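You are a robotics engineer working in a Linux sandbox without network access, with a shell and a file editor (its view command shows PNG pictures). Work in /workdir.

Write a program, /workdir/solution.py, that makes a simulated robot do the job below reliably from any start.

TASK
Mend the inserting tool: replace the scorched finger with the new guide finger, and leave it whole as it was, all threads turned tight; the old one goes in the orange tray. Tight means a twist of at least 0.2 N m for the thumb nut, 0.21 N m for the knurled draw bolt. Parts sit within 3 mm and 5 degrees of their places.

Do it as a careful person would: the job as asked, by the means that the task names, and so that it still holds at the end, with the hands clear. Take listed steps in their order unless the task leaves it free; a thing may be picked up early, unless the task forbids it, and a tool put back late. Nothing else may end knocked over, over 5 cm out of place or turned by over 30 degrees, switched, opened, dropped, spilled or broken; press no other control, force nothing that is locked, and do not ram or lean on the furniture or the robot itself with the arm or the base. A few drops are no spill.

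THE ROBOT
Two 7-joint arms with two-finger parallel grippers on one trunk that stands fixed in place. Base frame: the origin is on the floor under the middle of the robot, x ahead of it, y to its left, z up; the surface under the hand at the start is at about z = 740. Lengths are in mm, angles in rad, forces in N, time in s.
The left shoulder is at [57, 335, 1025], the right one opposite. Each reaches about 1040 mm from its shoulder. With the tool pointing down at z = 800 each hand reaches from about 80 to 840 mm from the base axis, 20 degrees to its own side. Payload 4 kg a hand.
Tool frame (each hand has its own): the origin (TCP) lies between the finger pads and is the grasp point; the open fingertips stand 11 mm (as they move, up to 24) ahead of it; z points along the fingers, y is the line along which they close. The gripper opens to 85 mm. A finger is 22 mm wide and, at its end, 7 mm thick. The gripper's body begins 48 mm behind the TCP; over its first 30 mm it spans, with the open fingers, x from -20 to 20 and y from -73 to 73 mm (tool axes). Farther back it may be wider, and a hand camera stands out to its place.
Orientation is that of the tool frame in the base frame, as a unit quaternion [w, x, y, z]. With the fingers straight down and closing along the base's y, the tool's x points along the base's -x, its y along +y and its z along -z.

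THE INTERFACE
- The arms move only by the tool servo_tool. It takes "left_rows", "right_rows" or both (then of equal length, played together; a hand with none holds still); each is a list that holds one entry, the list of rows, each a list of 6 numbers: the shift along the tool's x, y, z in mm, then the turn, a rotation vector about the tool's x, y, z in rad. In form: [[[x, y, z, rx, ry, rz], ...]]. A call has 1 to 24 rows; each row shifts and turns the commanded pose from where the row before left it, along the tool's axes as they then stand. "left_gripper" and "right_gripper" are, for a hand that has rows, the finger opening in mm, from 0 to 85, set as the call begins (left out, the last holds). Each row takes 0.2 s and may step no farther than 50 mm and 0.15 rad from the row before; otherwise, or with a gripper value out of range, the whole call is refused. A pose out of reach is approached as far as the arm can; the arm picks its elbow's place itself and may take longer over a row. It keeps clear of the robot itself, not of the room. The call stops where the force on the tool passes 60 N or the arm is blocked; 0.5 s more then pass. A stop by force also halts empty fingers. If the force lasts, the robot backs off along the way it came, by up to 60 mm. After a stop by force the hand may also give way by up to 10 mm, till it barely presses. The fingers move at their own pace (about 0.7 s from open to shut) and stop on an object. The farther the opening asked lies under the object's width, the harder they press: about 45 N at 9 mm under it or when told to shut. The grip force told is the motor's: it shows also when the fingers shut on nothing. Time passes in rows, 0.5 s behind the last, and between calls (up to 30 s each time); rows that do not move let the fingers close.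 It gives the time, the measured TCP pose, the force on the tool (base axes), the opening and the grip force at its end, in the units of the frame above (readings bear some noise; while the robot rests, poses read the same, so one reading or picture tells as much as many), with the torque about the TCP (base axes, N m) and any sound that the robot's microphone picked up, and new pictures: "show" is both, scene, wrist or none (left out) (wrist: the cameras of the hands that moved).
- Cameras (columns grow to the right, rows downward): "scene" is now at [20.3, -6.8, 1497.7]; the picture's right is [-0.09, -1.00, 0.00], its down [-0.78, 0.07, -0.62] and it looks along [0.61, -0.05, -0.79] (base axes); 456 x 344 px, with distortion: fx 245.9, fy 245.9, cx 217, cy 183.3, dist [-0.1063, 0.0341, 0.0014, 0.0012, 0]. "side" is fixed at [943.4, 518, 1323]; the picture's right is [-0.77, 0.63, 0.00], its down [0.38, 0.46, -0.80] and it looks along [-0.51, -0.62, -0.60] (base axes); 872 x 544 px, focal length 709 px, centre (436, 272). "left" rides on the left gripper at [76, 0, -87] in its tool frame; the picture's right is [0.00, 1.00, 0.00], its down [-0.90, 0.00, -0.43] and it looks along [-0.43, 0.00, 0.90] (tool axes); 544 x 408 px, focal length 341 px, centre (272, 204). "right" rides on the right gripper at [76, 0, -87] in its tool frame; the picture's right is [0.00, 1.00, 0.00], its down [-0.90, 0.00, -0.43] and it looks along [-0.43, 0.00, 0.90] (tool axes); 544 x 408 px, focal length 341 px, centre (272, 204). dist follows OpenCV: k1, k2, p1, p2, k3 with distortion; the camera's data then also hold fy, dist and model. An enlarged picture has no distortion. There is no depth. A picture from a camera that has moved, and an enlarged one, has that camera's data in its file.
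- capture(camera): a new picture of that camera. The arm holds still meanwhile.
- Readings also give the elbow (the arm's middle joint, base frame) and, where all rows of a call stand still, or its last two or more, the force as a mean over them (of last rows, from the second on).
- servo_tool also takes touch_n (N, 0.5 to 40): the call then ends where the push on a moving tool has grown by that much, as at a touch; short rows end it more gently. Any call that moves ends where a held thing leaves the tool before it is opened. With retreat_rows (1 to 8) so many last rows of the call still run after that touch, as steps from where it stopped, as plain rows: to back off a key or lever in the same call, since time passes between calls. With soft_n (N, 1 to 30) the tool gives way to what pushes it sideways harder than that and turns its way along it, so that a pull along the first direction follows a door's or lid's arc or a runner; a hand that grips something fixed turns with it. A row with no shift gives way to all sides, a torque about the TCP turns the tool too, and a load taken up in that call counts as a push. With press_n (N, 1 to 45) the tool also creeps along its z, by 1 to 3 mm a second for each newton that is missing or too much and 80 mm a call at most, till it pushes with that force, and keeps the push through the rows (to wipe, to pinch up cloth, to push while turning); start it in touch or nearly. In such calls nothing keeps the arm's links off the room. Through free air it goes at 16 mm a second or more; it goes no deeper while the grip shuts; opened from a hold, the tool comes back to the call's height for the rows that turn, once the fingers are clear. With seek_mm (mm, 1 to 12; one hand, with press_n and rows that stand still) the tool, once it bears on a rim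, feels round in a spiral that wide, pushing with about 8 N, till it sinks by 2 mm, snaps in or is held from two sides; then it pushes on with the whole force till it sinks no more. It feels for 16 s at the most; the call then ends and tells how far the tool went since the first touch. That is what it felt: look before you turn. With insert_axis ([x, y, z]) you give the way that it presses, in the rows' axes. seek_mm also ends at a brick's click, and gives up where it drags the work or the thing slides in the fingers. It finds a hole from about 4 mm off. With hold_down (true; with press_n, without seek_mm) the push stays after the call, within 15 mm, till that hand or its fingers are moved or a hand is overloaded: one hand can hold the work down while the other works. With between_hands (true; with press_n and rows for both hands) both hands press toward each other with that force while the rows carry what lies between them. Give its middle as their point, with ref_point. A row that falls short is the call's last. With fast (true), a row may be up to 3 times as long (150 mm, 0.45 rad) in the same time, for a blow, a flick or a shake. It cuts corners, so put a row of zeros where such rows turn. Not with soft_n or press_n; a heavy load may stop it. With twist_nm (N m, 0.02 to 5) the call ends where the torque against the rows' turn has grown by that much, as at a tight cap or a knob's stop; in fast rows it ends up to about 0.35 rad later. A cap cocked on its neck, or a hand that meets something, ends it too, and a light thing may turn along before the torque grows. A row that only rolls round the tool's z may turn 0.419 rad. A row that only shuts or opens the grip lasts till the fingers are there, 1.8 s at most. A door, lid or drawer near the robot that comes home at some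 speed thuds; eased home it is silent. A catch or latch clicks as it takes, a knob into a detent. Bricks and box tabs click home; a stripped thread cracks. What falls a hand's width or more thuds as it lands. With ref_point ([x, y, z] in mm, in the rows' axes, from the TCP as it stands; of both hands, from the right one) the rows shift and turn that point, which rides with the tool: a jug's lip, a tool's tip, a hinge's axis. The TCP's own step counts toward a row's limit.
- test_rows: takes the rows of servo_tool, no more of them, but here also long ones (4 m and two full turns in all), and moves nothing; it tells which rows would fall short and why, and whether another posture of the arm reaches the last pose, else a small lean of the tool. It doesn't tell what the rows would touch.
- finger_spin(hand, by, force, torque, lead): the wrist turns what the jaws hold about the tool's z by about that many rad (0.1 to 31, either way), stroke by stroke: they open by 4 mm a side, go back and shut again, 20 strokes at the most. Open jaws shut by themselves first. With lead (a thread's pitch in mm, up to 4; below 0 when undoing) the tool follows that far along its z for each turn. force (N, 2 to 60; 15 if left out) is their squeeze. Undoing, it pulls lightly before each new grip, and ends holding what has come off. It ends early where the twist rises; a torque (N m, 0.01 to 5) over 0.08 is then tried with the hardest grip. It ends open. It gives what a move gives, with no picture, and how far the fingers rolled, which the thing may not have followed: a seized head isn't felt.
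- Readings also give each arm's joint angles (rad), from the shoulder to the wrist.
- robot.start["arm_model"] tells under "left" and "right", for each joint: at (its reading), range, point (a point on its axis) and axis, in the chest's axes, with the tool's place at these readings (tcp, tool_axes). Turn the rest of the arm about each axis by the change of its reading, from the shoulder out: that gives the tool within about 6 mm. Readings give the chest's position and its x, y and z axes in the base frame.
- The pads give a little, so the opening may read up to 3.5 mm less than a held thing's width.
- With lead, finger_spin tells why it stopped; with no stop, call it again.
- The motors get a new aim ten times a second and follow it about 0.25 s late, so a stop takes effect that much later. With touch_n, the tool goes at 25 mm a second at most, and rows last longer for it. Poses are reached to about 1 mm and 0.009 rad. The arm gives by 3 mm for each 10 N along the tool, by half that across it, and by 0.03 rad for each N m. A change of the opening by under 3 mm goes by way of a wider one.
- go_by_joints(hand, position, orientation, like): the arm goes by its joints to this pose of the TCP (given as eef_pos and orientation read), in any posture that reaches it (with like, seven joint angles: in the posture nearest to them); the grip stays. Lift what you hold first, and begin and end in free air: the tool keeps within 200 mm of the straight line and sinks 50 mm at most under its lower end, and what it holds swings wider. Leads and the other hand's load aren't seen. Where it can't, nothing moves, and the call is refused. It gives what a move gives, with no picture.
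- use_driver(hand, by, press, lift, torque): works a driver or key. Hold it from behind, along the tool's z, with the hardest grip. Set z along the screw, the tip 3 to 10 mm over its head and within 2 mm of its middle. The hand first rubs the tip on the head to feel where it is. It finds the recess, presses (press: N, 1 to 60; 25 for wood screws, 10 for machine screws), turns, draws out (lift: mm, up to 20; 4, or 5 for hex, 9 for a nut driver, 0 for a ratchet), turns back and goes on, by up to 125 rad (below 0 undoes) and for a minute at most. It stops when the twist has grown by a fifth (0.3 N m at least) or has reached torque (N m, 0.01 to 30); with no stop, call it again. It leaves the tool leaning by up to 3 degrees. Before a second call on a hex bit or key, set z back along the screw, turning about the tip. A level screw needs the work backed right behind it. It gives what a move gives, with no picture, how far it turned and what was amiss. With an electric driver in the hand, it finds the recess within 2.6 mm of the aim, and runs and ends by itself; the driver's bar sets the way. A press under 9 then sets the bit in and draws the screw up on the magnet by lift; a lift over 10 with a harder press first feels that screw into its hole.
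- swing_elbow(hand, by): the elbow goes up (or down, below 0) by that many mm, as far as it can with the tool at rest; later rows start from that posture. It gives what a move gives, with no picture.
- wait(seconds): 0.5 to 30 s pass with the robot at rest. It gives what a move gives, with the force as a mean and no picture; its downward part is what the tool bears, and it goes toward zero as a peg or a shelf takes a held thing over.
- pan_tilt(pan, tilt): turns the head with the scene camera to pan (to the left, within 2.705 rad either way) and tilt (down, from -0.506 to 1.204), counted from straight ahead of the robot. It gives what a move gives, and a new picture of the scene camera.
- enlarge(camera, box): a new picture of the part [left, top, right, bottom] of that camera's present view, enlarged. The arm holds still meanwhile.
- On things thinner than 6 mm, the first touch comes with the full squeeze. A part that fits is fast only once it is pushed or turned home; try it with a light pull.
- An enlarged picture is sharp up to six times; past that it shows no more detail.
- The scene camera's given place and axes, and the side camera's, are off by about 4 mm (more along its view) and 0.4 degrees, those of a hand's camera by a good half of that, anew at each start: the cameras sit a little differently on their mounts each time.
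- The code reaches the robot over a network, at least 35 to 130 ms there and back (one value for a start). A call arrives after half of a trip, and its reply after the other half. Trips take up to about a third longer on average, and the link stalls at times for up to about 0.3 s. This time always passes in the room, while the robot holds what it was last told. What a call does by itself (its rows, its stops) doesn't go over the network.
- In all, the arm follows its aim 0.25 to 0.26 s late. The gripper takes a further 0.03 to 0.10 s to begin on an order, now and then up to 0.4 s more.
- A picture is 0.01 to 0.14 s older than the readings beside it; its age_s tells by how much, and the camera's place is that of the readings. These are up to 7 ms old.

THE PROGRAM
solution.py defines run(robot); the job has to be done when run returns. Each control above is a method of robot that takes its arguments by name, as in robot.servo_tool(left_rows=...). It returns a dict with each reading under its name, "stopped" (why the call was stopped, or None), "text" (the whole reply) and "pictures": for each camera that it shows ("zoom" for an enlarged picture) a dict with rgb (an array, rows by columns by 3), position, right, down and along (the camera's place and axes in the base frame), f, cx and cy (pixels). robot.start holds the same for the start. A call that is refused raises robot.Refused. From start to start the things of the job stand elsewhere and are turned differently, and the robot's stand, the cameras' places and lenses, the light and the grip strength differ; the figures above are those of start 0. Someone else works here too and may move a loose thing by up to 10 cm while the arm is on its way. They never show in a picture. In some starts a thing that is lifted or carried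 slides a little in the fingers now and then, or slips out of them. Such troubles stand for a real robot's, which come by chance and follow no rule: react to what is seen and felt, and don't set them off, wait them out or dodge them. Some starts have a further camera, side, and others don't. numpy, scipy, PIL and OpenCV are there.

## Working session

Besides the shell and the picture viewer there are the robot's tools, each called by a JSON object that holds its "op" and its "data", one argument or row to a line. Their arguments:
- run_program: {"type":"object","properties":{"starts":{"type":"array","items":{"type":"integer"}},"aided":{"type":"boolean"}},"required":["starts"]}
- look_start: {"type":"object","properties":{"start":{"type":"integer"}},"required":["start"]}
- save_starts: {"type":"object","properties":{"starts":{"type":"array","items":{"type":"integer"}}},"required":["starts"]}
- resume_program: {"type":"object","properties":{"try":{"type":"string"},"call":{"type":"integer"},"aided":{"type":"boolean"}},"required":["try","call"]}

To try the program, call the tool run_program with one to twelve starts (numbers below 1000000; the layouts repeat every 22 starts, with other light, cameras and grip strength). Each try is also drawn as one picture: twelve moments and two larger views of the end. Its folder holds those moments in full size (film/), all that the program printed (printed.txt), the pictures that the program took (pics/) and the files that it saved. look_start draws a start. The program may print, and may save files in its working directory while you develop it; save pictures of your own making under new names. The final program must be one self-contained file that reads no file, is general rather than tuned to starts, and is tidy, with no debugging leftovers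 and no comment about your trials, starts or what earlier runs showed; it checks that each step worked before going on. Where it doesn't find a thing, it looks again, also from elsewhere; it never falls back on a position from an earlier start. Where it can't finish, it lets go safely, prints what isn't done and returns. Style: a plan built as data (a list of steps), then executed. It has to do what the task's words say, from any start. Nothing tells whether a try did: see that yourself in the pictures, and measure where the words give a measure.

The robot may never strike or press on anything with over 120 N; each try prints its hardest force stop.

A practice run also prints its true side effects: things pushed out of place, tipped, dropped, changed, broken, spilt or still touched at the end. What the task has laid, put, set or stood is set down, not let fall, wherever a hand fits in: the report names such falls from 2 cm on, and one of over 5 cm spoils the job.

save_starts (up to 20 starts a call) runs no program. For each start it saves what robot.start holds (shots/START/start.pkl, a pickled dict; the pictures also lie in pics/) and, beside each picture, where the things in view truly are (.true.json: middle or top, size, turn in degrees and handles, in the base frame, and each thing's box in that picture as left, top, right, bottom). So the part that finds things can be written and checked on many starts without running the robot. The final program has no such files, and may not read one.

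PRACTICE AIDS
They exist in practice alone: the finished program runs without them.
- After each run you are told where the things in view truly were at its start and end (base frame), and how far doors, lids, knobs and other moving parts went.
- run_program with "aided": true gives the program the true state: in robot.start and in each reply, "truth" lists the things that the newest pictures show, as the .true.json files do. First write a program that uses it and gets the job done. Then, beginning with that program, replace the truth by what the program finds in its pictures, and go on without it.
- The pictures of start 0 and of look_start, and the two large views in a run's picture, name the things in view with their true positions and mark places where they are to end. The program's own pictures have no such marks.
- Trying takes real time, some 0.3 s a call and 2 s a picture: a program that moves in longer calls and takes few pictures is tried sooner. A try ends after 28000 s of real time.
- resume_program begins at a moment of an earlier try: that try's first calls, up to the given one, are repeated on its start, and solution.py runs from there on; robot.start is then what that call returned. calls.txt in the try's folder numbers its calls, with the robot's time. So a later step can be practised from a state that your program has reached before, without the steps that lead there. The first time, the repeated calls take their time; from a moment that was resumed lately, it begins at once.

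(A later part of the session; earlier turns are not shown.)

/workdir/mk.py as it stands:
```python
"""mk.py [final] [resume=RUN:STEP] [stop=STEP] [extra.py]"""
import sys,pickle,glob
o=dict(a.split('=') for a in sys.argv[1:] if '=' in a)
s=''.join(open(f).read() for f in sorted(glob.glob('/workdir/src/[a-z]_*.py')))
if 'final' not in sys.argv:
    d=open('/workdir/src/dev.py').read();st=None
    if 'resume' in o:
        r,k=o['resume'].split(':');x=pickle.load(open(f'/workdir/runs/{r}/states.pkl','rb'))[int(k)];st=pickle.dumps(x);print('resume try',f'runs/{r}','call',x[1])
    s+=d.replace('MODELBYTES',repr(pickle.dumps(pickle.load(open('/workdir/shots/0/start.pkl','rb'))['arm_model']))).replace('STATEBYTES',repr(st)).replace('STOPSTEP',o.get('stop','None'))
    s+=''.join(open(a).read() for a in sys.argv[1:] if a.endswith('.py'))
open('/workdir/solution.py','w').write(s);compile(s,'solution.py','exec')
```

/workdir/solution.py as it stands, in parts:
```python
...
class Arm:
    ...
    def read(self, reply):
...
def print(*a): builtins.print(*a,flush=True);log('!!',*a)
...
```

```bash
cd /workdir && cat src/e_bench.py && sed -n 1,380p src/f_job.py
```

```text
# ---------------------------------------------------------------- the bench

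class Bench:
    """What is known of the table: the things on it and where it has been seen bare."""

    CELL = 10.0

    def __init__(self, centre):
        steps = np.arange(-600, 601, self.CELL)
        self.centre = centre
        self.cells = at(centre, TABLE) + np.array([[(x, y, 0) for y in steps] for x in steps])
        self.bare = np.zeros(self.cells.shape[:2], bool)
        self.heights = np.zeros(self.bare.shape)    # of what stands on the table and is no part of the job
        self.things = {}
        self.unknown = np.zeros((0, 3))

    def add(self, thing):
        self.things[thing.name] = thing

    def others(self, thing=None):
        return [other for name, other in self.things.items()
                if other.place not in ("hand", "lost") and not (thing and thing.name == name)]

    def pieces(self, without=None):
        return [piece for thing in self.others(without) for piece in thing.pieces()]

    def floor_heights(self, spot):
        """The heights over the table at which a part can lie near a spot."""
        near = [thing for thing in self.others() if norm(flat(thing.p - spot)) < 95]
        return [0.0] + [piece.points[:, 2].max() for thing in near for piece in thing.kind.shape if piece.floor]

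    def obstacles(self, without=None):
        return np.concatenate([self.unknown] + [piece.filling @ thing.Q.T + thing.p for thing in self.others(without)
                                                for piece in thing.kind.shape if piece.solid])

    def index(self, points):
        found = np.round((points[..., :2] - self.cells[0, 0, :2]) / self.CELL).astype(int)
        return tuple(np.moveaxis(np.clip(found, 0, len(self.cells) - 1), -1, 0))

    def covered(self, without=None):
        covered = np.zeros(self.bare.shape, np.uint8)
        for piece in self.pieces(without):
            cv2.fillConvexPoly(covered, cv2.convexHull(np.int32(self.index(piece.points)[::-1]).T.copy()), 1)
        return covered > 0

    def taken(self, view, without=None):
        """The pixels that the known things account for. What lies on a floor differs from it in colour."""
        pieces = [piece for piece in self.pieces(without) if piece.solid]
        taken = view.mask([piece for piece in pieces if not piece.floor], margin=2)
        for floor in (piece for piece in pieces if piece.floor):
            taken |= view.plain(view.mask([floor]) > (taken | view.hidden))
        return taken

    def note(self, view):
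        """Mark the cells that the view shows as bare."""
        pixels = view.pixel(self.cells)
        seen = view.shows(pixels, view.hidden | view.mask(self.pieces(), margin=3))
        self.bare |= seen & (view.sample(cv2.erode(view.likeness("table"), np.ones((3, 3))), pixels) > 0.5)
        self.raise_unknown()

    def give_up(self, spot, radius):
        """Do not count on the table round this spot any more."""
        self.bare &= np.linalg.norm(self.cells - at(spot, TABLE), axis=2) > radius

    def count_along(self, marked, aim, distances):
        """For each cell, how many marked cells lie at these distances on its way to a point."""
        way = at(aim, TABLE) - self.cells
        way /= np.maximum(np.linalg.norm(way, axis=2, keepdims=True), 1)
        return np.sum([marked[self.index(self.cells + way * d)] for d in distances], 0)

    def raise_unknown(self):
        """Whatever stands beyond bare table, such as the leaflet, is taken to rise steeply away from the tool."""
        unknown = ~ndimage.binary_closing(self.bare | ndimage.binary_dilation(self.covered(), iterations=2))
        unknown &= self.count_along(self.bare, np.zeros(3), range(20, 420, 20)) > 2
        depth = unknown * self.count_along(unknown, self.centre, range(0, 140, 10))
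        self.heights = ndimage.grey_dilation(20 * depth, 5)
        contours = []
        for height in range(50, 290, 20):
            above = self.heights[::2, ::2] > height
            contours.append(self.cells[::2, ::2][above & ~ndimage.binary_erosion(above)] + height * UP)
        self.unknown = np.concatenate(contours)

    def table_test(self):
        """A test whether a spot lies over the known part of the table."""
        table = ndimage.binary_closing(self.bare | self.covered(), iterations=4)
        table = ndimage.binary_dilation(table, iterations=2)
        return lambda spot: table[self.index(spot)]

    def spots(self, thing, Q):
        """Spots where the thing, turned by Q, has bare table all round; the less, the more a spot costs."""
        outline = np.round((thing.kind.points - thing.kind.middle) @ Q[1::-1].T / self.CELL).astype(np.int32)
        under = cv2.fillConvexPoly(np.zeros((21, 21), np.uint8), cv2.convexHull(outline + 10), 1)
        room = self.CELL * cv2.erode(ndimage.distance_transform_edt(self.bare & ~self.covered(thing)), under)
        room[1::2] = room[:, 1::2] = 0
        from_high = self.CELL * ndimage.distance_transform_edt(self.heights < 110)
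        costs = 1.5 * np.exp((28 - room) / 18) + 1.5 * np.exp((100 - from_high) / 25)
        return costs[room > 27], self.cells[room > 27]


# ---------------------------------------------------------------- the worker

@dataclass
class Goal:
    """A pose in which a part may be left."""
    cost: float
    place: str
    p: np.ndarray
    Q: np.ndarray


@dataclass
class Move:
    """A way to bring a part to a goal."""
    arm: Arm
    grip: Grip
    goal: Goal


SEATED = ("tool", "holder")
FEELING_ROUND = [r * heading(a + r) for r, count in ((0, 1), (1.6, 6), (3.2, 10)) for a in around(count)]


class Worker:
    """The skills that the plan is made of. One arm works at a time while the other waits aside."""

    HOVER = 35          # the hand stops this far over a grip before it goes in
    STROKE = 4.6        # how far the wrist turns a thread in one go
    ENOUGH = 0.31       # a twist (N m) that is safely over what counts as tight
    TRIES = 9           # how often a part is picked up or offered to its place before giving up

    def __init__(self, robot):
        self.robot = robot
        self.arms = [Arm(robot, side) for side in ("left", "right")]
        self.arm = self.bench = self.body = None
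        self.turns = {}

    # ------------------------------------------------------------ moving about

    def travel(self, p, R, opening=None):
        """Go to a pose; where a joint comes to its end on the way, begin again from a plain posture."""
        arm = self.arm
        if self.cross(p, R, opening):
            return
        if arm.stopped == "out of reach":
            high = at(arm.p + 0.25 * (arm.shoulder - arm.p), 1070)
            arm.move(at(arm.p, 950), arm.eased(at(arm.p, 950), arm.R))
            arm.move(high, arm.eased(high, arm.R))
            if arm.p[2] > 1040:
                arm.unwind()
                if self.cross(p, R, opening):
                    return
        raise Trouble(f"the {arm.side} hand did not get to {np.round(p)}: {arm.stopped}")

    def cross(self, p, R, opening):
        """Go to a pose, no higher than it takes to clear everything on the way. Returns whether it arrived."""
        arm, points = self.arm, self.bench.obstacles() if self.bench else np.zeros((0, 3))
        boxes = np.r_[hand_boxes(arm.opening), hand_boxes(opening or arm.opening)]
        speed = 120 if arm.held else 220
        p0, R0 = arm.aim_p, arm.aim_R

        def gap(p, R):
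            load = clearance(arm.held.kind.boxes, *arm.hold.part(p, R), points) if arm.held else 20
            return min(clearance(boxes, p, R, points), load)

        routes = []
        for z in np.arange(min(p0[2], p[2]), 1080, 15).tolist() or [0]:
            start, end = at(p0, max(p0[2], z)), at(p, max(p[2], z))
            across = arm.path(start, R0, end, R, speed)
            least = min(gap(*pose) for pose in [(start, R0)] + across[:-1])
            routes.append((min(least, 8) - 0.02 * z, start, end, across))
            if least >= 8:
                break
        _, start, end, across = max(routes, key=lambda route: route[0])
        if start[2] > p0[2] + 1:
            arm.go(start, arm.eased(start, R0, 6), speed=speed)
        poses = across + (arm.path(end, R, p, R, speed) if end[2] > p[2] else [])
        poses = [(q, arm.eased(q, S, 6)) for q, S in poses[:-1]] + [(p, R)] * 2
        rows, last = [], (arm.aim_p, arm.aim_R)
        for pose in poses:
            rows, last = rows + arm.path(*last, *pose, 240), pose
        return not arm.servo(rows, opening) or norm(arm.p - p) < 3 and norm(turn_of(arm.R.T @ R)) < 0.03

    def park(self, arm):
        self.arm = arm
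        self.travel(np.array([250, 560 * arm.outward, 1100]), hand_axes(0.87 * arm.outward), 85)
        self.arm = None

    def use(self, arm):
        if arm is not self.arm:
            if self.arm:
                self.park(self.arm)
            self.arm = arm
            arm.unwind()
        if arm.mount is None and self.body:
            self.calibrate([self.look_at(self.body.p, 330, wide=True)])

    # ------------------------------------------------------------ looking

    def look_at(self, target, distance, wide=False, roll=None):
        """A picture from the hand camera. For a wide one the hand leans so that it looks straight down."""
        arm, points = self.arm, self.bench.obstacles()
        boxes, options = hand_boxes(85) + [0, 0, 0, 0, 0, 0, 10], []
        for yaw, farther in itertools.product(around(18), (0, 60, 130)):
            sight = np.array([76, 0, -87]) + (distance + farther) * unit([-0.33 if wide else -0.27, 0, 0.95])
            R = hand_axes(yaw, -0.33 * wide)
            for _ in range(3):
                R = arm.eased(target - R @ sight, R, 18)
            p = target - R @ sight
            wanted = abs(arm.posture(p, R)[2] - (arm.roll if roll is None else roll))
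            lean = np.arccos(-R[2, 2]) * (not wide)
            options.append((arm.strain(p, R) + crowding(boxes, p, R, points) + 2 * lean + farther / 8
                            + wanted * (0.15 if roll is None else 3), p, R))
        self.travel(*min(options, key=lambda option: option[0])[1:], None if arm.held else 85)
        return arm.look()

    def calibrate(self, views):
        """Find the hand camera's true seat, and the tool's place, from views all round the tool."""
        arm, body = self.arm, self.body
        shape = tool_with([name for name, thing in self.bench.things.items()
                           if name in ASSEMBLY and thing.place == "tool"]).shape
        views = views + [self.look_at(body.p + 25 * UP, 255, roll=roll) for roll in (0, -2.1, 2.1)]

        def pose_of(values):
            for view in views:
                view.remount(values[4:])
            return body.p + values[:3], about_z(values[3]) @ body.Q

        values, support = fit_edges(views, shape, pose_of, [5, 5, 2, 0.05, 2, 2, 2, 0.005, 0.005, 0.005],
                                    reaches=(10, 8, 6, 4, 2.5, 2, 2))
        if support < 0.55:
            raise Trouble("the tool does not look as it should")
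        p, Q = pose_of(values)
        samples = [(view, view.pixel(np.r_[disc(100, 0), disc(115, 0)] + p)) for view in views]
        arm.table = np.median(np.concatenate([view.sample(view.rgb, spots[None])[0, view.shows(spots)]
                                              for view, spots in samples]), 0)
        if all(other.mount is None for other in self.arms):
            self.place_tool(p, Q)
        else:
            arm.shift = body.p - p
            arm.p, arm.aim_p = arm.p + arm.shift, arm.aim_p + arm.shift
        arm.mount = values[4:]
        for view in views:
            view.table, view.maps = arm.table, {}
            view.remount(arm.mount, arm.shift)
            self.bench.note(view)

    def confirm_tool(self, tool, p, Q):
        """Look with the nearer hand where the head has seen the tool. Returns whether it is there."""
        self.bench = Bench(p)
        self.place_tool(p, Q)
        self.arm = min(self.arms, key=lambda arm: norm(flat(p - arm.shoulder)))
        self.arm.unwind()
        view = self.look_at(p, 380, wide=True)
        for score, p, Q in view.search(tool, tool.attitudes(), TABLE, view.hidden * 0)[:1]:
            support, p, Q = fit_pose([view], tool, p, Q, (5, 5, 2))
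            if score * support > 0.25:
                self.place_tool(p, Q)
                self.bench.note(view)
                self.calibrate([view])
                return True
        self.park(self.arm)
        return False

    def place_tool(self, p, Q):
        self.body = Thing("tool's body", BODY, p, Q)
        self.bench.add(self.body)
        for name, (kind, offset, angle) in ASSEMBLY.items():
            seat = p + Q @ offset, Q @ about_z(angle)
            self.bench.add(Thing(name, kind, *seat, seat, "tool"))

    def sightings(self, view, kind):
        """Where a wide view seems to show a thing of this kind: how sure that is, and the pose."""
        on_table = self.bench.table_test()

        def likely(spot):
            return norm(spot - self.body.p) < 450 if kind in (TRAY, HOLDER) else on_table(spot)

        attitudes = [Q for rest in kind.rests for Q in kind.attitudes(rest)]
        places = view.search(kind, attitudes, self.body.p[2], self.bench.taken(view), likely)
        if kind.grips:      # on the flange a part may not show by its colour
            poses = [(kind.resting(self.body.p + 70 * heading(a), Q), Q) for a in around(12) for Q in attitudes]
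            _, p, Q = by_outline([view], self.bench.pieces(), kind, poses, 22, [FLANGE])[0]
            places.insert(0, (0.5, p, Q))
        found = best_first(sighting(view, kind, *place) for place in places[:5])
        return [one for one in found if one[0] > (0.22 if kind in (TRAY, HOLDER) else 0.14)]

    def look_closely(self, thing, roll=None):
        breadth, _, height = np.ptp(thing.kind.points, axis=0)
        return self.look_at(thing.middle, 190 + 0.7 * breadth + 0.3 * height, roll=roll)

    def locate(self, thing):
        """Look closely at a loose thing; where it is not as it was left, search round about."""
        if thing.place == "table":
            view = self.look_closely(thing)
            match = view.match_near(thing.kind, thing.p, thing.Q, self.bench.taken(view, thing))
            sureness, p, Q = sighting(view, thing.kind, *match)
            if sureness > 0.24:
                thing.p, thing.Q = p, Q
                return
            print(f"the {thing.name} is not as it was left; looking for it")
        thing.place, studied = "lost", []
        for i, view in enumerate(self.views_round(at(thing.middle, TABLE))):
            guesses = [replace(thing, p=p, Q=Q, place="table") for _, p, Q in self.sightings(view, thing.kind)]
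            fresh = [guess for guess in guesses if all(norm(guess.middle - seen) > 12 for _, seen, _, _ in studied)]
            for guess in [None] + fresh[:2]:
                studied = best_first(studied + ([self.study(guess)] if guess else []))
                if studied and studied[0][0] > max(0.54 - 0.04 * i, 0.38):
                    return self.note_found(thing, *studied[0][2:])
        raise Trouble(f"the {thing.name} is nowhere to be seen")

    def views_round(self, spot):
        """Wide views, first of the spot and then of the table farther and farther from it."""
        rings = [r * heading(a + bearing(-spot)) for r, count in ((130, 3), (280, 6)) for a in around(count)]
        searches = [(spot, 280, None), (spot, 380, 1.5), (spot, 280, -1.5), *((spot + v, 380, None) for v in rings)]
        for target, distance, roll in searches:
            if self.bench.table_test()(target) and norm(flat(target - self.arm.shoulder)) < 900:
                view = self.look_at(target, distance, wide=True, roll=roll)
                self.bench.note(view)
                yield view

    def study(self, guess):
        """Look at a sighted thing from two sides: how sure it is there, where it was sighted, and its pose."""
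        roll = np.copysign(1.2, self.arm.roll)
        views = [self.look_closely(guess, roll), self.look_closely(guess, -roll)]
        spot = at(guess.middle, self.body.p[2])
        sureness, p, Q = from_two_sides(views, self.bench.pieces(), guess.kind, spot, self.bench.floor_heights(spot))
        return sureness, guess.middle, p, Q

    def note_found(self, thing, p, Q):
        kind, tray = thing.kind, self.bench.things["tray"]
        turned_over = kind.fold and not lying(Q) and Q[:, 0] @ thing.Q[:, 0] < 0
        thing.p, thing.Q, thing.place = p, Q @ about_z(np.pi * bool(turned_over)), "table"
        if thing is not tray and np.all(np.abs(tray.Q.T @ (thing.middle - tray.p)) < [60, 50, 22]):
            thing.place = "tray"
        elif np.linalg.norm((kind.points @ Q.T + p - self.body.p)[:, :2], axis=1).min() < 92:
            thing.place = "flange"

    # ------------------------------------------------------------ planning a move

    def choose(self, thing, place):
        """The easiest move to the place or, if there is none, to a pose from which the part can be taken further."""
        stages = [lambda part, rest=rest: self.table_goals(part, rest) for rest in thing.kind.rests]
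        if thing.kind is FINGER:
            stages.insert(0, lambda part: self.holder_goals())
        if place != "table":
            stages.insert(0, lambda part: self.seat_goals(part) if place == "tool" else self.tray_goals())
        dead_ends = []
        for k, stage in enumerate(stages):
            goals = stage(thing)
            while move := self.easiest(thing, goals):
                left = replace(thing, p=move.goal.p, Q=move.goal.Q, place=move.goal.place)
                if k == 0 or place == "table" or any(self.easiest(left, nearer(left)) for nearer in stages[:k]):
                    return move
                dead_ends.append(move)
                axis = 2 if lying(left.Q) else 0
                goals = [goal for goal in goals if norm(goal.Q[:, axis] - left.Q[:, axis]) > 0.1]
        if not dead_ends:
            raise Trouble(f"neither hand can move the {thing.name}")
        return dead_ends[0]

    def easiest(self, thing, goals):
        points, best, bound = self.bench.obstacles(thing), None, 40
        goals = sorted(goals, key=lambda goal: goal.cost)

        def effort(arm, grip, pose):
            hand, R = grip.hand(pose.p, pose.Q)
            if R[2, 2] > -0.3 or abs(R[2, 1]) > 0.45:
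                return np.inf
            rise = max(thing.kind.rise * (pose.place in SEATED), self.HOVER)
            return arm.strain(hand, R) + 0.5 * arm.strain(hand + UP * rise, R) + 100 * R[2, 1] ** 2

        def tightness(grip, pose):
            return crowding(hand_boxes(grip.opening), *grip.hand(pose.p, pose.Q), points)

        if thing.place == "hand":
            picks = [(0, self.arm, self.arm.hold)]
        else:
            picks = [(grip.cost + effort(arm, grip, thing) + 2.5 * (arm is not self.arm)
                      + 4 * sum(map(grip.resembles, thing.shunned)), arm, grip)
                     for arm in self.arms for grip in thing.kind.grips]
        for first, arm, grip in sorted(picks, key=lambda pick: pick[0]):
            if first < bound and thing.place != "hand":
                first += tightness(grip, thing)
            for goal in goals:
                if first + goal.cost > bound - 0.3 or goal.place == "tool" and not grip.exact:
                    break
                for spin in (-grip.yaw, np.pi - grip.yaw) if lying(goal.Q) else (0,):
                    spun = replace(goal, Q=goal.Q @ about_z(spin))
                    total = first + goal.cost + effort(arm, grip, spun)
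                    total += tightness(grip, spun) if total < bound else 0
                    if total < bound:
                        best, bound = Move(arm, grip, spun), total
        return best

    def table_goals(self, thing, rest):
        """Places on the table that are near, roomy and well within the arm's reach."""
        kind, goals = thing.kind, []
        for Q in turned_round(about_z(bearing(thing.Q[:, 0])) @ rest, 12 if kind.fold or lying(rest) else 8):
            costs, spots = self.bench.spots(thing, Q)
            reach = np.linalg.norm((spots - self.arm.shoulder)[:, :2], axis=1)
            costs += np.linalg.norm((spots - thing.p)[:, :2], axis=1) / 120 + 0.1 * norm(turn_of(Q @ thing.Q.T))
            costs += np.exp((reach - 720) / 12) + np.exp((330 - reach) / 30)
            goals += [Goal(costs[k], "table", kind.resting(at(spots[k], self.body.p[2]), Q), Q)
                      for k in np.argsort(costs)[:16]]
        return goals

    def seat_goals(self, thing):
        p, Q = thing.seat
        if thing.kind is NUT:
            Q = self.thread_pose(thing, 0)[1] @ hand_axes(0).T
        return [Goal(0 if a == 0 or thing.kind.thread else 2.5, "tool", p + UP * thing.kind.thread, Q @ about_z(a))
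                for a in around(thing.kind.fold or 12)]

    def holder_goals(self):
        holder = self.bench.things["holder"]
        return [Goal(0, "holder", holder.p + 4 * UP, holder.Q @ about_z(a)) for a in around(2)]

    def tray_goals(self):
        """The finger's foot comes down to one side of the tray's floor, so that it lies down across the middle."""
        floor = self.bench.things["tray"].p + 7 * UP
        costs = {70: 0, 62: 0.6, 52: 2, 40: 5, 85: 5}
        return [Goal(cost, "tray", floor - 39 * unit(flat(Q[:, 2])), Q)
                for tilt, cost in costs.items() for Q in turned_round(tipped(tilt), 16)]

    # ------------------------------------------------------------ handling parts

    def pick(self, thing, place):
        """Take a part with the hand and the grip that suit where it is to go."""
        self.use(self.choose(thing, place).arm)
        if thing.place == "holder":
            self.locate(self.bench.things["holder"])
            goal = min(self.holder_goals(), key=lambda goal: norm(goal.Q - thing.Q))
            thing.p, thing.Q = goal.p, goal.Q
        elif thing.place == "table":
            self.locate(thing)
        move = self.choose(thing, place)
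        self.use(move.arm)
        self.take(thing, move.grip)

    def take(self, thing, grip):
        """Grip a part and lift it free."""
        arm, place = self.arm, thing.place
        p, R = grip.hand(thing.p, thing.Q)
        self.travel(p + UP * self.HOVER, R, grip.opening)
        arm.settle(p + UP * self.HOVER, R)
        if not self.descend(p, R) or not self.closes_on(grip, p, R):
            self.give_way(thing, grip)
        arm.hold_on(thing, replace(grip, exact=grip.exact and place != "tool"))
        for limit in (8, 14):
            if not arm.move(p + UP * (thing.kind.rise if place in SEATED else 15), R, speed=25, touch_n=limit):
                return
        self.lower(p, R, 3)
        self.let_go(place)
        thing.shunned += (grip,)
        if thing.kind.thread and place == "tool":
            self.unscrew(thing.name)
        raise Missed(f"the {thing.name} did not come free")

    def descend(self, p, R):
        """Go down round a part with open fingers. Returns whether nothing was in the way."""
        return not self.arm.move(p, R, speed=25, touch_n=5) or self.arm.aim_p[2] < p[2] + 3

    def closes_on(self, grip, p, R, squeeze=0.0, within=0.6):
        self.arm.settle(p, R, within)
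        self.arm.fingers(squeeze)
        return -4.5 < self.arm.opening - grip.width < 3.5

    def give_way(self, thing, grip):
        """After a miss: a part in its seat gets a second try, any other is looked for."""
        self.arm.fingers(grip.opening)
        self.back_off()
        if thing.place not in SEATED or thing.shunned:
            thing.place = "lost"
        thing.shunned += (grip,)
        raise Missed(f"the fingers did not find the {thing.name}")

    def back_off(self):
        p = self.arm.aim_p + UP * self.HOVER
        self.arm.go(p, self.arm.eased(p, self.arm.aim_R, 6), speed=70)
```

```bash
cd /workdir && sed -n 381,776p src/f_job.py
```

```text
    def let_go(self, place):
        arm = self.arm
        arm.held.place, arm.held = place, None
        arm.fingers(arm.hold.opening)
        self.back_off()

    def lower(self, p, R, limit, beyond=7):
        """Go down to just below p, gently at the end. Returns how far over p the hand was stopped."""
        arm = self.arm
        if not (arm.aim_p[2] > p[2] + 9 and arm.move(p + 6 * UP, R, speed=22, touch_n=limit)):
            arm.move(p - beyond * UP, R, speed=10, touch_n=limit)
        return arm.aim_p[2] - p[2]

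    def warmth(self, view, patch, without=None):
        """The share of a patch on which the view shows warm colours, known things apart."""
        area = view.mask([Piece(patch)]) > (view.hidden | view.mask(self.bench.pieces(without), margin=8))
        return view.likeness("warm")[area].mean() if area.any() else float(without is not None)

    def put_down(self, goal):
        """Set the held part down on the table or in the tray, after a last look at the spot."""
        arm, thing, hold, tray = self.arm, self.arm.held, self.arm.hold, self.bench.things["tray"]
        hand, R = hold.hand(goal.p, goal.Q)
        under = (goal.p + thing.kind.points @ goal.Q.T) * [1, 1, 0] + self.body.p[2] * UP
        askew = bool(thing.shunned)     # after a failure the part may hang lower than it is thought to
        hover, limit, early = (80, 7, 80) if askew else (self.HOVER, 3, 9)
        self.travel(hand + hover * UP, R)
        view = arm.look()
        if goal.place == "tray":
            as_expected = self.warmth(view, tray.p + disc(45, 4), tray) > 0.85
        else:
            as_expected = self.warmth(view, np.concatenate([under + shift for shift in disc(20, 0)])) < 0.08
        if as_expected:
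            if -14 < self.lower(hand, R, limit, beyond=15) < early:
                thing.p, thing.Q = at(thing.p, goal.p[2]), goal.Q
                return self.let_go(goal.place)
            thing.shunned += (hold,)
            self.back_off()
        print(f"the place for the {thing.name} is not as it was; choosing anew")
        if goal.place == "table":
            self.bench.give_up(under.mean(0), 60)

    def insert(self, goal):
        """Put the held part into its seat or, where it will not go in, lift it clear again."""
        arm, thing = self.arm, self.arm.held
        seated = self.feel_in(goal)
        if seated or arm.move(arm.aim_p + UP * max(goal.p[2] + thing.kind.rise - thing.p[2], 0), speed=25, touch_n=12):
            thing.p, thing.Q = goal.p, goal.Q
            self.let_go(goal.place)
            if not seated:
                raise Missed(f"the {thing.name} is stuck short of its seat")

    def feel_in(self, goal):
        """Lower the held part over its seat, feeling round where it catches. Returns whether it has gone in."""
        arm, thing, hold = self.arm, self.arm.held, self.arm.hold
        hand, R = hold.hand(goal.p, goal.Q)
        if thing.kind is NUT:
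            R = arm.rolled(hand, R, -self.STROKE / 2)
        above, centre, lowest = hand + UP * thing.kind.rise, hand, np.inf
        self.travel(above + 12 * UP, arm.eased(above + 12 * UP, R, 6))
        if not arm.move(above, R, speed=25, rest=1, touch_n=5):
            arm.settle(above, R)
        for i, shift in enumerate(FEELING_ROUND):
            if thing.kind is RING and self.has_slid():      # askew, it would jam on the studs
                print(f"the {thing.name} has slid in the hand; setting it straight")
                arm.move(*arm.hold.hand(thing.p + 9 * UP, goal.Q), speed=10, touch_n=20)
                return False
            if i:
                arm.move(arm.aim_p + 3 * UP, R, speed=20)
                arm.move(at(centre + shift, arm.aim_p[2]), R, speed=20, touch_n=8)
            height = (self.lower_bolt if thing.kind is BOLT else self.lower)(centre + shift, R, 7 if i else 4)
            if height < -6:
                break
            if height < lowest - 3:
                centre, lowest = at(arm.aim_p, hand[2]), height
            if height < thing.kind.leeway and (thing.kind is not NUT or self.starts_thread()):
                if height > 1 and not thing.kind.thread:
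                    self.press_home()
                return True
        print(f"the {thing.name} does not go in; gripping it anew")
        thing.shunned += (hold,)
        arm.hold = replace(hold, exact=False)
        return False

    def has_slid(self):
        """Look at the held part; if it has moved between the fingers, note how it sits now."""
        arm, thing = self.arm, self.arm.held
        view, kind = arm.look(at_load=True), thing.kind
        starts = [(thing.p - sunk * UP, turn(tilt * arm.R[:, 1] + spin * UP) @ thing.Q)
                  for sunk in (0, 4) for tilt in (0, -0.12, 0.12) for spin in (0, -0.07, 0.07)]
        support, p, Q = best_first(fit_pose([view], kind, *start, (3, 3, 3), (0.06,) * 3) for start in starts)[0]
        if support < 0.3 or max(map(norm, kind.points @ (Q - thing.Q).T + p - thing.p)) < 3:
            return False
        thing.p, thing.Q = p, Q
        arm.hold = replace(arm.hold, offset=Q.T @ (arm.p - p), axes=Q.T @ arm.R)
        return True

    def lower_bolt(self, p, R, limit):
        """Slide the bolt down its bore to just over the thread. Returns how far over p the hand stopped.

        The bolt can swivel between the pads and pass beside the bore, so it is tried halfway down."""
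        arm, entered = self.arm, p[2] + 58
        if arm.aim_p[2] > entered:
            arm.move(p + 30 * UP, R, speed=22, touch_n=limit)
            if arm.aim_p[2] > entered:
                return arm.aim_p[2] - p[2]
            if not self.resists_sideways(at(p, arm.aim_p[2] + 14), R):
                return -np.inf
        arm.move(p + 5 * UP, R, speed=15, touch_n=limit)
        return arm.aim_p[2] - p[2]

    def resists_sideways(self, p, R):
        """Whether, with the hand at this pose, the held part is guided and cannot be moved sideways."""
        self.arm.move(p, R, speed=20, rest=1)
        guided = self.arm.move(p + 14 * R[:, 1], R, speed=6, touch_n=4)
        self.arm.move(p, R, speed=15, rest=1)
        return guided

    def press_home(self):
        """Push the held part down while it circles a little."""
        p, R = self.arm.aim_p, self.arm.aim_R
        self.arm.servo([(p + 0.9 * heading(a), R) for a in around(12, 4 * np.pi)] + [(p, R)] * 2, press_n=10)
        self.arm.resync()

    def deliver(self, thing, place):
        if place == "tray":
            self.locate(self.bench.things["tray"])
        goal = self.choose(thing, place).goal
        if goal.place in SEATED:
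            self.insert(goal)
        else:
            self.put_down(goal)

    def seats(self, thing):
        """The seats that a part can drop into."""
        p, Q = thing.seat
        return [Goal(0, "tool", p + UP * thing.kind.thread, Q)] + self.holder_goals()[:thing.kind is FINGER]

    def recover(self, thing):
        """After a slip: a part that fell right over a seat is felt for there, any other is looked for."""
        self.arm.fingers(self.arm.hold.opening)
        self.back_off()
        for seat in self.seats(thing):
            if norm(flat(thing.p - seat.p)) < 10 and not lying(thing.Q):
                thing.p, thing.Q, thing.place = seat.p, seat.Q, seat.place

    def find_again(self, thing, seats):
        """Look for a lost part; one that is nowhere to be seen is felt for in the next of the seats."""
        try:
            self.locate(thing)
        except Trouble:
            if not seats:
                raise
            seat = seats.pop(0)
            thing.p, thing.Q, thing.place = seat.p, seat.Q, seat.place

    # ------------------------------------------------------------ threads

    def thread_pose(self, thing, roll):
        """The hand's pose for turning a nut or the bolt; it keeps one height all along the thread."""
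        arm, grip = self.arm, thing.kind.grips[0]
        pinch = thing.seat[0] + UP * (thing.kind.points[:, 2].max() - 4)
        ahead = pad_reach(grip.width) - (3 if thing.kind is NUT else 7)
        R = arm.eased(pinch + UP * ahead, hand_axes(bearing(pinch - arm.shoulder)), 11)
        p = pinch - R[:, 2] * ahead
        return p, arm.rolled(p, R, roll)

    def regrip(self, thing, sense, squeeze=0.0):
        """Take hold of a nut or the bolt with the wrist wound back for a stroke; sense 1 screws on, -1 off."""
        arm, grip = self.arm, thing.kind.grips[0]
        p, R = self.thread_pose(thing, -sense * self.STROKE / 2)
        if norm(arm.p - p) > 8:
            self.travel(p + UP * self.HOVER, arm.eased(p + UP * self.HOVER, R, 8), grip.opening)
            arrived = self.descend(p, R)
        else:
            arm.fingers(grip.opening)
            arm.servo(arm.rolling(arm.roll_to(R, -sense), arm.aim_p) + [(p, R)] * 2)
            arrived = True
        if not arrived or not self.closes_on(grip, p, R, squeeze, 0.9):
            self.give_way(thing, grip)

    def follows_pull(self):
        """Whether the gripped part rises with a light pull."""
        arm = self.arm
        p, before = arm.aim_p, arm.p[2]
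        arm.move(p + 5 * UP, speed=12, touch_n=6)
        return arm.p[2] > before + 2.5 and arm.force[2] > -4

    def starts_thread(self):
        """Give the held nut its first turn, so that it is fast before it is let go."""
        arm = self.arm
        turned = arm.roll_by(self.STROKE, sink=1.2, twist_nm=0.12)
        if not arm.stopped and not self.follows_pull():
            return True
        arm.roll_by(-turned)
        return False

    def end_turning(self, thing):
        self.arm.fingers(thing.kind.grips[0].opening)
        self.back_off()

    def tighten(self, thing):
        """Turn on in small steps, with the hardest grip. Returns False if the thread still runs freely."""
        arm, twists = self.arm, []
        for _ in range(3):
            self.regrip(thing, 1)
            for _ in range(22):
                arm.roll_by(0.07)
                twists.append(arm.twist)
                if sorted(twists)[-2:][0] >= self.ENOUGH:
                    return True
                if len(twists) >= 12 and max(twists) < 0.11:
                    return False
        if np.mean(sorted(twists)[-6:]) < 0.26:
            raise Trouble(f"the {thing.name} takes no more than {max(twists):.2f} N m")
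        return True

    def run_down(self, thing):
        """Screw a part on until it is tight. Returns False if its thread does not take it all the way down."""
        arm, needed = self.arm, self.turns[thing.name]
        turned = self.STROKE if thing.kind is NUT else 0.0
        while turned < needed + 25:
            self.regrip(thing, 1, thing.kind.grips[0].width - 4.5)
            before, turned = turned, turned + arm.roll_by(self.STROKE, sink=0.9, twist_nm=0.12)
            if (arm.stopped or turned > needed + self.STROKE) and self.tighten(thing):
                return turned > needed - 2.5 * self.STROKE
            if before < 2 * self.STROKE - 1 <= turned and self.follows_pull():
                self.lower(arm.aim_p - 5 * UP, arm.aim_R, 3)
                return False
        return False

    # ------------------------------------------------------------ the steps of the plan

    def find_tool(self):
        for arm in self.arms:
            self.park(arm)
        tool = tool_with(ASSEMBLY)
        for pan in (None, 0.0, 0.8, -0.8, 1.5, -1.5):
            reply = self.robot.capture(camera="scene") if pan is None else self.robot.pan_tilt(pan=pan, tilt=0.9)
            view = View(reply["pictures"]["scene"])
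            for score, p, Q in view.search(tool, tool.attitudes()[::2], TABLE, view.hidden)[:2]:
                if score > 0.3 and self.confirm_tool(tool, p, Q):
                    return
        raise Trouble("the tool is nowhere to be seen")

    def survey(self):
        """Map the table on both sides of the tool and find the tray and the spare finger's holder."""
        bench, body = self.bench, self.body
        wanted = {"tray": TRAY, "holder": HOLDER}
        for i, angle in enumerate(np.radians((0, 180, 45, -45, 135, -135, 90, -90))):
            view = self.look_at(body.p + (230 if i < 2 else 320) * body.Q @ heading(angle), 400, wide=True)
            for name, kind in wanted.items():
                found = name not in bench.things and self.sightings(view, kind)
                if found:
                    bench.add(Thing(name, kind, *found[0][1:]))
            bench.note(view)
            if i and wanted.keys() <= bench.things.keys():
                holder = bench.things["holder"]
                if holder.Q[:, 0] @ (holder.p - body.p) < 0:
                    holder.Q = holder.Q @ about_z(np.pi)
                return bench.add(Thing("new finger", FINGER, holder.p + 4 * UP, holder.Q, place="holder"))
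        raise Trouble("the " + " and the ".join(wanted.keys() - bench.things.keys()) + " cannot be seen")

    def unscrew(self, name):
        """Undo a thread. A nut stays in the hand; the bolt is left loose, to be drawn out with another grip."""
        thing, turned = self.bench.things[name], 0.0
        self.use(min(self.arms, key=lambda arm: norm(flat(thing.p - arm.shoulder)) + 60 * (arm is not self.arm)))
        arm, known = self.arm, self.turns.get(name, 0.0)
        while turned < 75 and thing.place == "tool":
            try:
                self.regrip(thing, -1)
            except Missed as miss:
                print(miss)
                continue
            turned -= arm.roll_by(-self.STROKE, sink=-0.3)
            before, self.turns[name] = arm.p, known or turned
            if turned > 2 * self.STROKE - 1 and self.follows_pull():
                thing.p = thing.seat[0] + UP * thing.kind.thread
                if thing.kind is NUT:
                    thing.p = thing.p + arm.p - before
                    return arm.hold_on(thing, NUT.grips[0])
                arm.move(before + 0.5 * UP, speed=10, touch_n=3)
                return self.end_turning(thing)
        if thing.place == "tool" or not turned:
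            raise Trouble(f"the {name} does not come off its thread")

    def bring(self, name, place):
        """Move a part to the table, the tray or its seat in the tool, finding it again whenever it gets away."""
        thing = self.bench.things[name]
        thing.shunned, seats = (), self.seats(thing)
        for _ in range(self.TRIES):
            try:
                if thing.place == "lost":
                    self.find_again(thing, seats)
                if thing.place == place != "tool":
                    return
                if thing.place != "hand":
                    self.pick(thing, place)
                self.deliver(thing, place)
                if thing.place == place:
                    return
            except Missed as miss:
                print(f"{miss}; trying again")
            except Slipped as slip:
                print(f"{slip}; trying again")
                self.recover(thing)
        raise Trouble(f"the {name} could not be brought to the {place}")

    def find_scorched(self):
        """Tell the scorched finger from the sound ones by its colour."""
        fingers = [self.bench.things[name] for name in SLOTS]
        rust, area = np.zeros(len(fingers)), np.ones(len(fingers))
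        for i, roll in enumerate((0, 1.8, -1.8, 0.9, -0.9)):
            view = self.look_at(self.body.p + 60 * UP, 200, roll=roll)
            labels = np.zeros_like(view.hidden)
            for k in sorted(range(len(fingers)), key=lambda k: -norm(fingers[k].middle - view.origin)):
                blade = Piece(block(4, 6, 35, 70)).moved(fingers[k].p, fingers[k].Q)
                labels[view.mask([blade]) > view.hidden] = k + 1
            rust += [view.likeness("rust")[labels == k + 1].sum() for k in range(len(fingers))]
            area += [(labels == k + 1).sum() for k in range(len(fingers))]
            second, first = np.sort(rust / area)[-2:]
            if i and first > 0.25 and first > 2 * second:
                old = fingers[int(np.argmax(rust / area))]
                self.bench.things["scorched finger"] = self.bench.things.pop(old.name)
                self.bench.things["new finger"].seat = old.seat
                old.name, old.kind = "scorched finger", SCORCHED
                return
        raise Trouble("no finger looks scorched")

    def screw_on(self, name):
        thing = self.bench.things[name]
        for _ in range(3):
            try:
                tight = self.run_down(thing)
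                self.end_turning(thing)
                if tight:
                    thing.p = thing.seat[0]
                    return
            except Missed as miss:
                print(miss)
            print(f"the {name} does not run down its thread; setting it on anew")
            self.bring(name, "tool")
        raise Trouble(f"the {name} does not run down its thread")

    def check_tight(self, name):
        """Tightening one nut can ease the other."""
        thing = self.bench.things[name]
        if not self.tighten(thing):
            self.run_down(thing)
        self.end_turning(thing)

    def check_lies(self, name, place):
        """See that a part lies where it was let go; if it lies elsewhere, bring it again."""
        thing = self.bench.things[name]
        for _ in range(3):
            thing.place = "lost"
            try:
                self.locate(thing)
            except Trouble as doubt:
                return print(f"{doubt}; it was let go in the {place}")
            if thing.place == place:
                return
            self.bring(name, place)
        raise Trouble(f"the {name} does not stay in the {place}")

    def inspect(self):
        roll = np.copysign(1.2, self.arm.roll)
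        views = [self.look_at(self.body.p + 25 * UP, 255, roll=side) for side in (roll, -roll)]
        support, _, _ = fit_pose(views, tool_with(ASSEMBLY), self.body.p, self.body.Q, (1, 1, 1), (1e-3, 1e-3, 0.01))
        if support < 0.5:
            raise Trouble("the tool does not look whole")

    def withdraw(self):
        if self.arm:
            self.park(self.arm)

    def stand_down(self):
        """Leave off safely: set down what the hand holds, open it and take it away."""
        def unload():
            if self.arm.held:
                self.bring(self.arm.held.name, "table")

        def open_up():
            if self.arm.held:
                self.arm.move(at(self.arm.aim_p, TABLE), speed=20, touch_n=3)
            self.arm.held = None
            self.arm.fingers(min(self.arm.opening + 12, 85))
            self.back_off()

        for step in (unload, open_up, self.withdraw) if self.arm else ():
            try:
                step()
            except Exception as trouble:
                print(f"While leaving off: {trouble}.")
```

```bash
cd /workdir && awk 'length>120 {print FILENAME": "FNR}' src/[a-z]_*.py; python3 mk.py final && cp solution.py sol_061.py && rm -rf src_061 && cp -r src src_061 && wc -l solution.py && python3 - <<'E'
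import ast,re,collections
s=open('solution.py').read()
t=ast.parse(s)
names=[n.name for n in ast.walk(t) if isinstance(n,(ast.FunctionDef,ast.ClassDef))]
for n in ast.walk(t):
    if isinstance(n,ast.Assign):
        for x in n.targets:
            for y in ast.walk(x):
                if isinstance(y,ast.Name): names.append(y.id)
                if isinstance(y,ast.Attribute): names.append(y.attr)
c=collections.Counter(re.findall(r'\w+',s))
print([n for n in set(names) if c[n]<2])
E
python3 -m pyflakes solution.py 2>&1 | head; grep -n -i -E "start [0-9]|trial|debug|open\(" solution.py; ls runs | tail -5
```

```text
1764 solution.py
[]
python3.13: No module named pyflakes
056_start108
057_start108
058_start108
059_start108
060_start115
```

{"op": "run_program", "data": {
  "starts": [116,117,118,119]
}}

```text
start 116: the program ran to its end; ended at 1143 s after 572 calls; force stops 0; side effects: none; picture: runs/061_start116/film.png
truly, at the start (base frame, mm): guide finger middle [505.0, 80.0, 797.0], turned -90.0 degrees; guide finger middle [522.0, 90.0, 797.0], turned -30.0 degrees; guide finger middle [522.0, 110.0, 797.0], turned 30.0 degrees; guide finger middle [505.0, 120.0, 797.0], turned 90.0 degrees; guide finger middle [565.0, -110.0, 783.0], turned -90.0 degrees; guide finger middle [488.0, 90.0, 797.0], turned -150.0 degrees; clamp ring middle [505.0, 100.0, 784.0], turned -90.0 degrees; bronze stripper middle [505.0, 100.0, 814.0], turned -90.0 degrees; guide cap middle [505.0, 100.0, 839.0], turned -90.0 degrees; thumb nut middle [505.0, 162.0, 798.0], turned -90.0 degrees; thumb nut middle [505.0, 38.0, 799.0], turned -90.0 degrees; knurled draw bolt middle [505.0, 100.0, 818.0], turned -90.0 degrees; scorched finger middle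 [488.0, 110.0, 797.0], turned 150.0 degrees; orange tray top [476.0, -119.0, 744.0], turned -175.0 degrees; orange tray middle [476.0, -119.0, 755.0], turned -175.0 degrees; inserting tool leaflet middle [741.0, -18.0, 873.0], turned -74.0 degrees
truly, at the end (base frame, mm): guide finger middle [505.0, 80.0, 797.0], turned -90.0 degrees; guide finger middle [505.0, 121.0, 797.0], turned 90.0 degrees; guide finger middle [487.0, 110.0, 797.0], turned 150.0 degrees; guide finger middle [487.0, 90.0, 797.0], turned -150.0 degrees; clamp ring middle [504.0, 101.0, 784.0], turned -90.0 degrees; bronze stripper middle [505.0, 101.0, 814.0], turned -92.0 degrees; guide cap middle [505.0, 101.0, 839.0], turned -90.0 degrees; thumb nut middle [505.0, 162.0, 798.0], turned 122.0 degrees; thumb nut middle [505.0, 38.0, 798.0], turned 46.0 degrees; knurled draw bolt middle [505.0, 100.0, 818.0], turned -12.0 degrees; scorched finger middle [475.0, -123.0, 747.0], turned 158.0 degrees; orange tray top [476.0, -119.0, 744.0], turned -175.0 degrees; cross screwdriver middle [370.0, 790.0, 755.0], turned 86.0 degrees
the draw bolt did not come free; trying again
the fingers did not find the clamp ring; trying again
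The tool is mended.

start 117: the program ran to its end; ended at 1165 s after 546 calls; force stops 0; side effects: none; picture: runs/061_start117/film.png
truly, at the start (base frame, mm): guide finger middle [655.0, 30.0, 797.0], turned -90.0 degrees; guide finger middle [672.0, 40.0, 797.0], turned -30.0 degrees; guide finger middle [655.0, 70.0, 797.0], turned 90.0 degrees; guide finger middle [715.0, -160.0, 783.0], turned -90.0 degrees; guide finger middle [638.0, 40.0, 797.0], turned -150.0 degrees; clamp ring middle [655.0, 50.0, 784.0], turned -90.0 degrees; bronze stripper middle [655.0, 50.0, 814.0], turned -90.0 degrees; guide cap middle [655.0, 50.0, 839.0], turned -90.0 degrees; thumb nut middle [655.0, 112.0, 798.0], turned -90.0 degrees; thumb nut middle [655.0, -12.0, 799.0], turned -90.0 degrees; knurled draw bolt middle [655.0, 50.0, 818.0], turned -90.0 degrees; scorched finger middle [638.0, 60.0, 797.0], turned 150.0 degrees; orange tray top [582.0, -88.0, 744.0], turned -21.0 degrees; orange tray middle [582.0, -88.0, 755.0], turned -21.0 degrees
truly, at the end (base frame, mm): guide finger middle [655.0, 30.0, 797.0], turned -90.0 degrees; guide finger middle [672.0, 40.0, 797.0], turned -30.0 degrees; guide finger middle [637.0, 60.0, 797.0], turned 150.0 degrees; guide finger middle [638.0, 40.0, 797.0], turned -150.0 degrees; clamp ring middle [655.0, 51.0, 784.0], turned -90.0 degrees; bronze stripper middle [655.0, 51.0, 814.0], turned -92.0 degrees; guide cap middle [655.0, 51.0, 839.0], turned -90.0 degrees; thumb nut middle [655.0, 112.0, 798.0], turned 151.0 degrees; thumb nut middle [655.0, -12.0, 798.0], turned 66.0 degrees; knurled draw bolt middle [655.0, 50.0, 818.0], turned 7.0 degrees; scorched finger middle [582.0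, -93.0, 747.0], turned -178.0 degrees; orange tray top [582.0, -88.0, 744.0], turned -21.0 degrees
The tool is mended.

start 118: the program ran to its end; ended at 1154 s after 557 calls; force stops 0; side effects: none; picture: runs/061_start118/film.png
truly, at the start (base frame, mm): guide finger middle [605.0, -20.0, 797.0], turned -90.0 degrees; guide finger middle [622.0, -10.0, 797.0], turned -30.0 degrees; guide finger middle [605.0, 20.0, 797.0], turned 90.0 degrees; guide finger middle [665.0, -210.0, 783.0], turned -90.0 degrees; guide finger middle [588.0, -10.0, 797.0], turned -150.0 degrees; clamp ring middle [605.0, 0.0, 784.0], turned -90.0 degrees; bronze stripper middle [605.0, 0.0, 814.0], turned -90.0 degrees; guide cap middle [605.0, 0.0, 839.0], turned -90.0 degrees; thumb nut middle [605.0, 62.0, 798.0], turned -90.0 degrees; thumb nut middle [605.0, -62.0, 799.0], turned -90.0 degrees; knurled draw bolt middle [605.0, 0.0, 818.0], turned -90.0 degrees; scorched finger middle [588.0, 10.0, 797.0], turned 150.0 degrees; orange tray top [578.0, -187.0, 744.0], turned 83.0 degrees; orange tray middle [578.0, -187.0, 755.0], turned 83.0 degrees; inserting tool leaflet middle [846.0, -93.0, 873.0], turned -104.0 degrees
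truly, at the end (base frame, mm): guide finger middle [605.0, -20.0, 797.0], turned -90.0 degrees; guide finger middle [587.0, 10.0, 797.0], turned 150.0 degrees; guide finger middle [587.0, -10.0, 797.0], turned -150.0 degrees; clamp ring middle [605.0, 1.0, 784.0], turned -90.0 degrees; bronze stripper middle [605.0, 1.0, 814.0], turned -91.0 degrees; guide cap middle [605.0, 1.0, 839.0], turned -90.0 degrees; thumb nut middle [605.0, 62.0, 798.0], turned 158.0 degrees; thumb nut middle [605.0, -62.0, 798.0], turned 163.0 degrees; knurled draw bolt middle [605.0, 0.0, 818.0], turned -62.0 degrees; scorched finger middle [575.0, -193.0, 747.0], turned 157.0 degrees; orange tray top [578.0, -187.0, 744.0], turned 83.0 degrees; cross screwdriver middle [470.0, 690.0, 755.0], turned 86.0 degrees; through screw middle [565.0, 557.0, 784.0], turned -90.0 degrees; through screw middle [565.0, 583.0, 784.0], turned -90.0 degrees
The tool is mended.

start 119: the program ran to its end; ended at 1143 s after 518 calls; force stops 0; side effects: none; picture: runs/061_start119/film.png
truly, at the start (base frame, mm): guide finger middle [696.0, 53.0, 797.0], turned -135.0 degrees; guide finger middle [716.0, 48.0, 797.0], turned -75.0 degrees; guide finger middle [725.0, 81.0, 797.0], turned 45.0 degrees; guide finger middle [605.0, -124.0, 783.0], turned -135.0 degrees; guide finger middle [691.0, 72.0, 797.0], turned 165.0 degrees; clamp ring middle [711.0, 67.0, 784.0], turned -135.0 degrees; bronze stripper middle [711.0, 67.0, 814.0], turned -135.0 degrees; guide cap middle [711.0, 67.0, 839.0], turned -135.0 degrees; thumb nut middle [755.0, 111.0, 798.0], turned -135.0 degrees; thumb nut middle [667.0, 23.0, 799.0], turned -135.0 degrees; knurled draw bolt middle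 [711.0, 67.0, 818.0], turned -135.0 degrees; scorched finger middle [705.0, 86.0, 797.0], turned 105.0 degrees; orange tray top [435.0, -110.0, 744.0], turned -135.0 degrees; orange tray middle [435.0, -110.0, 755.0], turned -135.0 degrees
truly, at the end (base frame, mm): guide finger middle [697.0, 53.0, 797.0], turned -136.0 degrees; guide finger middle [716.0, 48.0, 797.0], turned -75.0 degrees; guide finger middle [725.0, 81.0, 797.0], turned 45.0 degrees; guide finger middle [706.0, 87.0, 797.0], turned 105.0 degrees; guide finger middle [691.0, 72.0, 797.0], turned 165.0 degrees; clamp ring middle [710.0, 68.0, 784.0], turned -135.0 degrees; bronze stripper middle [711.0, 67.0, 814.0], turned -135.0 degrees; guide cap middle [711.0, 68.0, 839.0], turned -139.0 degrees; thumb nut middle [755.0, 111.0, 798.0], turned 126.0 degrees; thumb nut middle [667.0, 23.0, 798.0], turned 4.0 degrees; knurled draw bolt middle [711.0, 67.0, 818.0], turned -27.0 degrees; scorched finger middle [432.0, -113.0, 747.0], turned -22.0 degrees; orange tray top [435.0, -110.0, 744.0], turned -135.0 degrees
The tool is mended.
```

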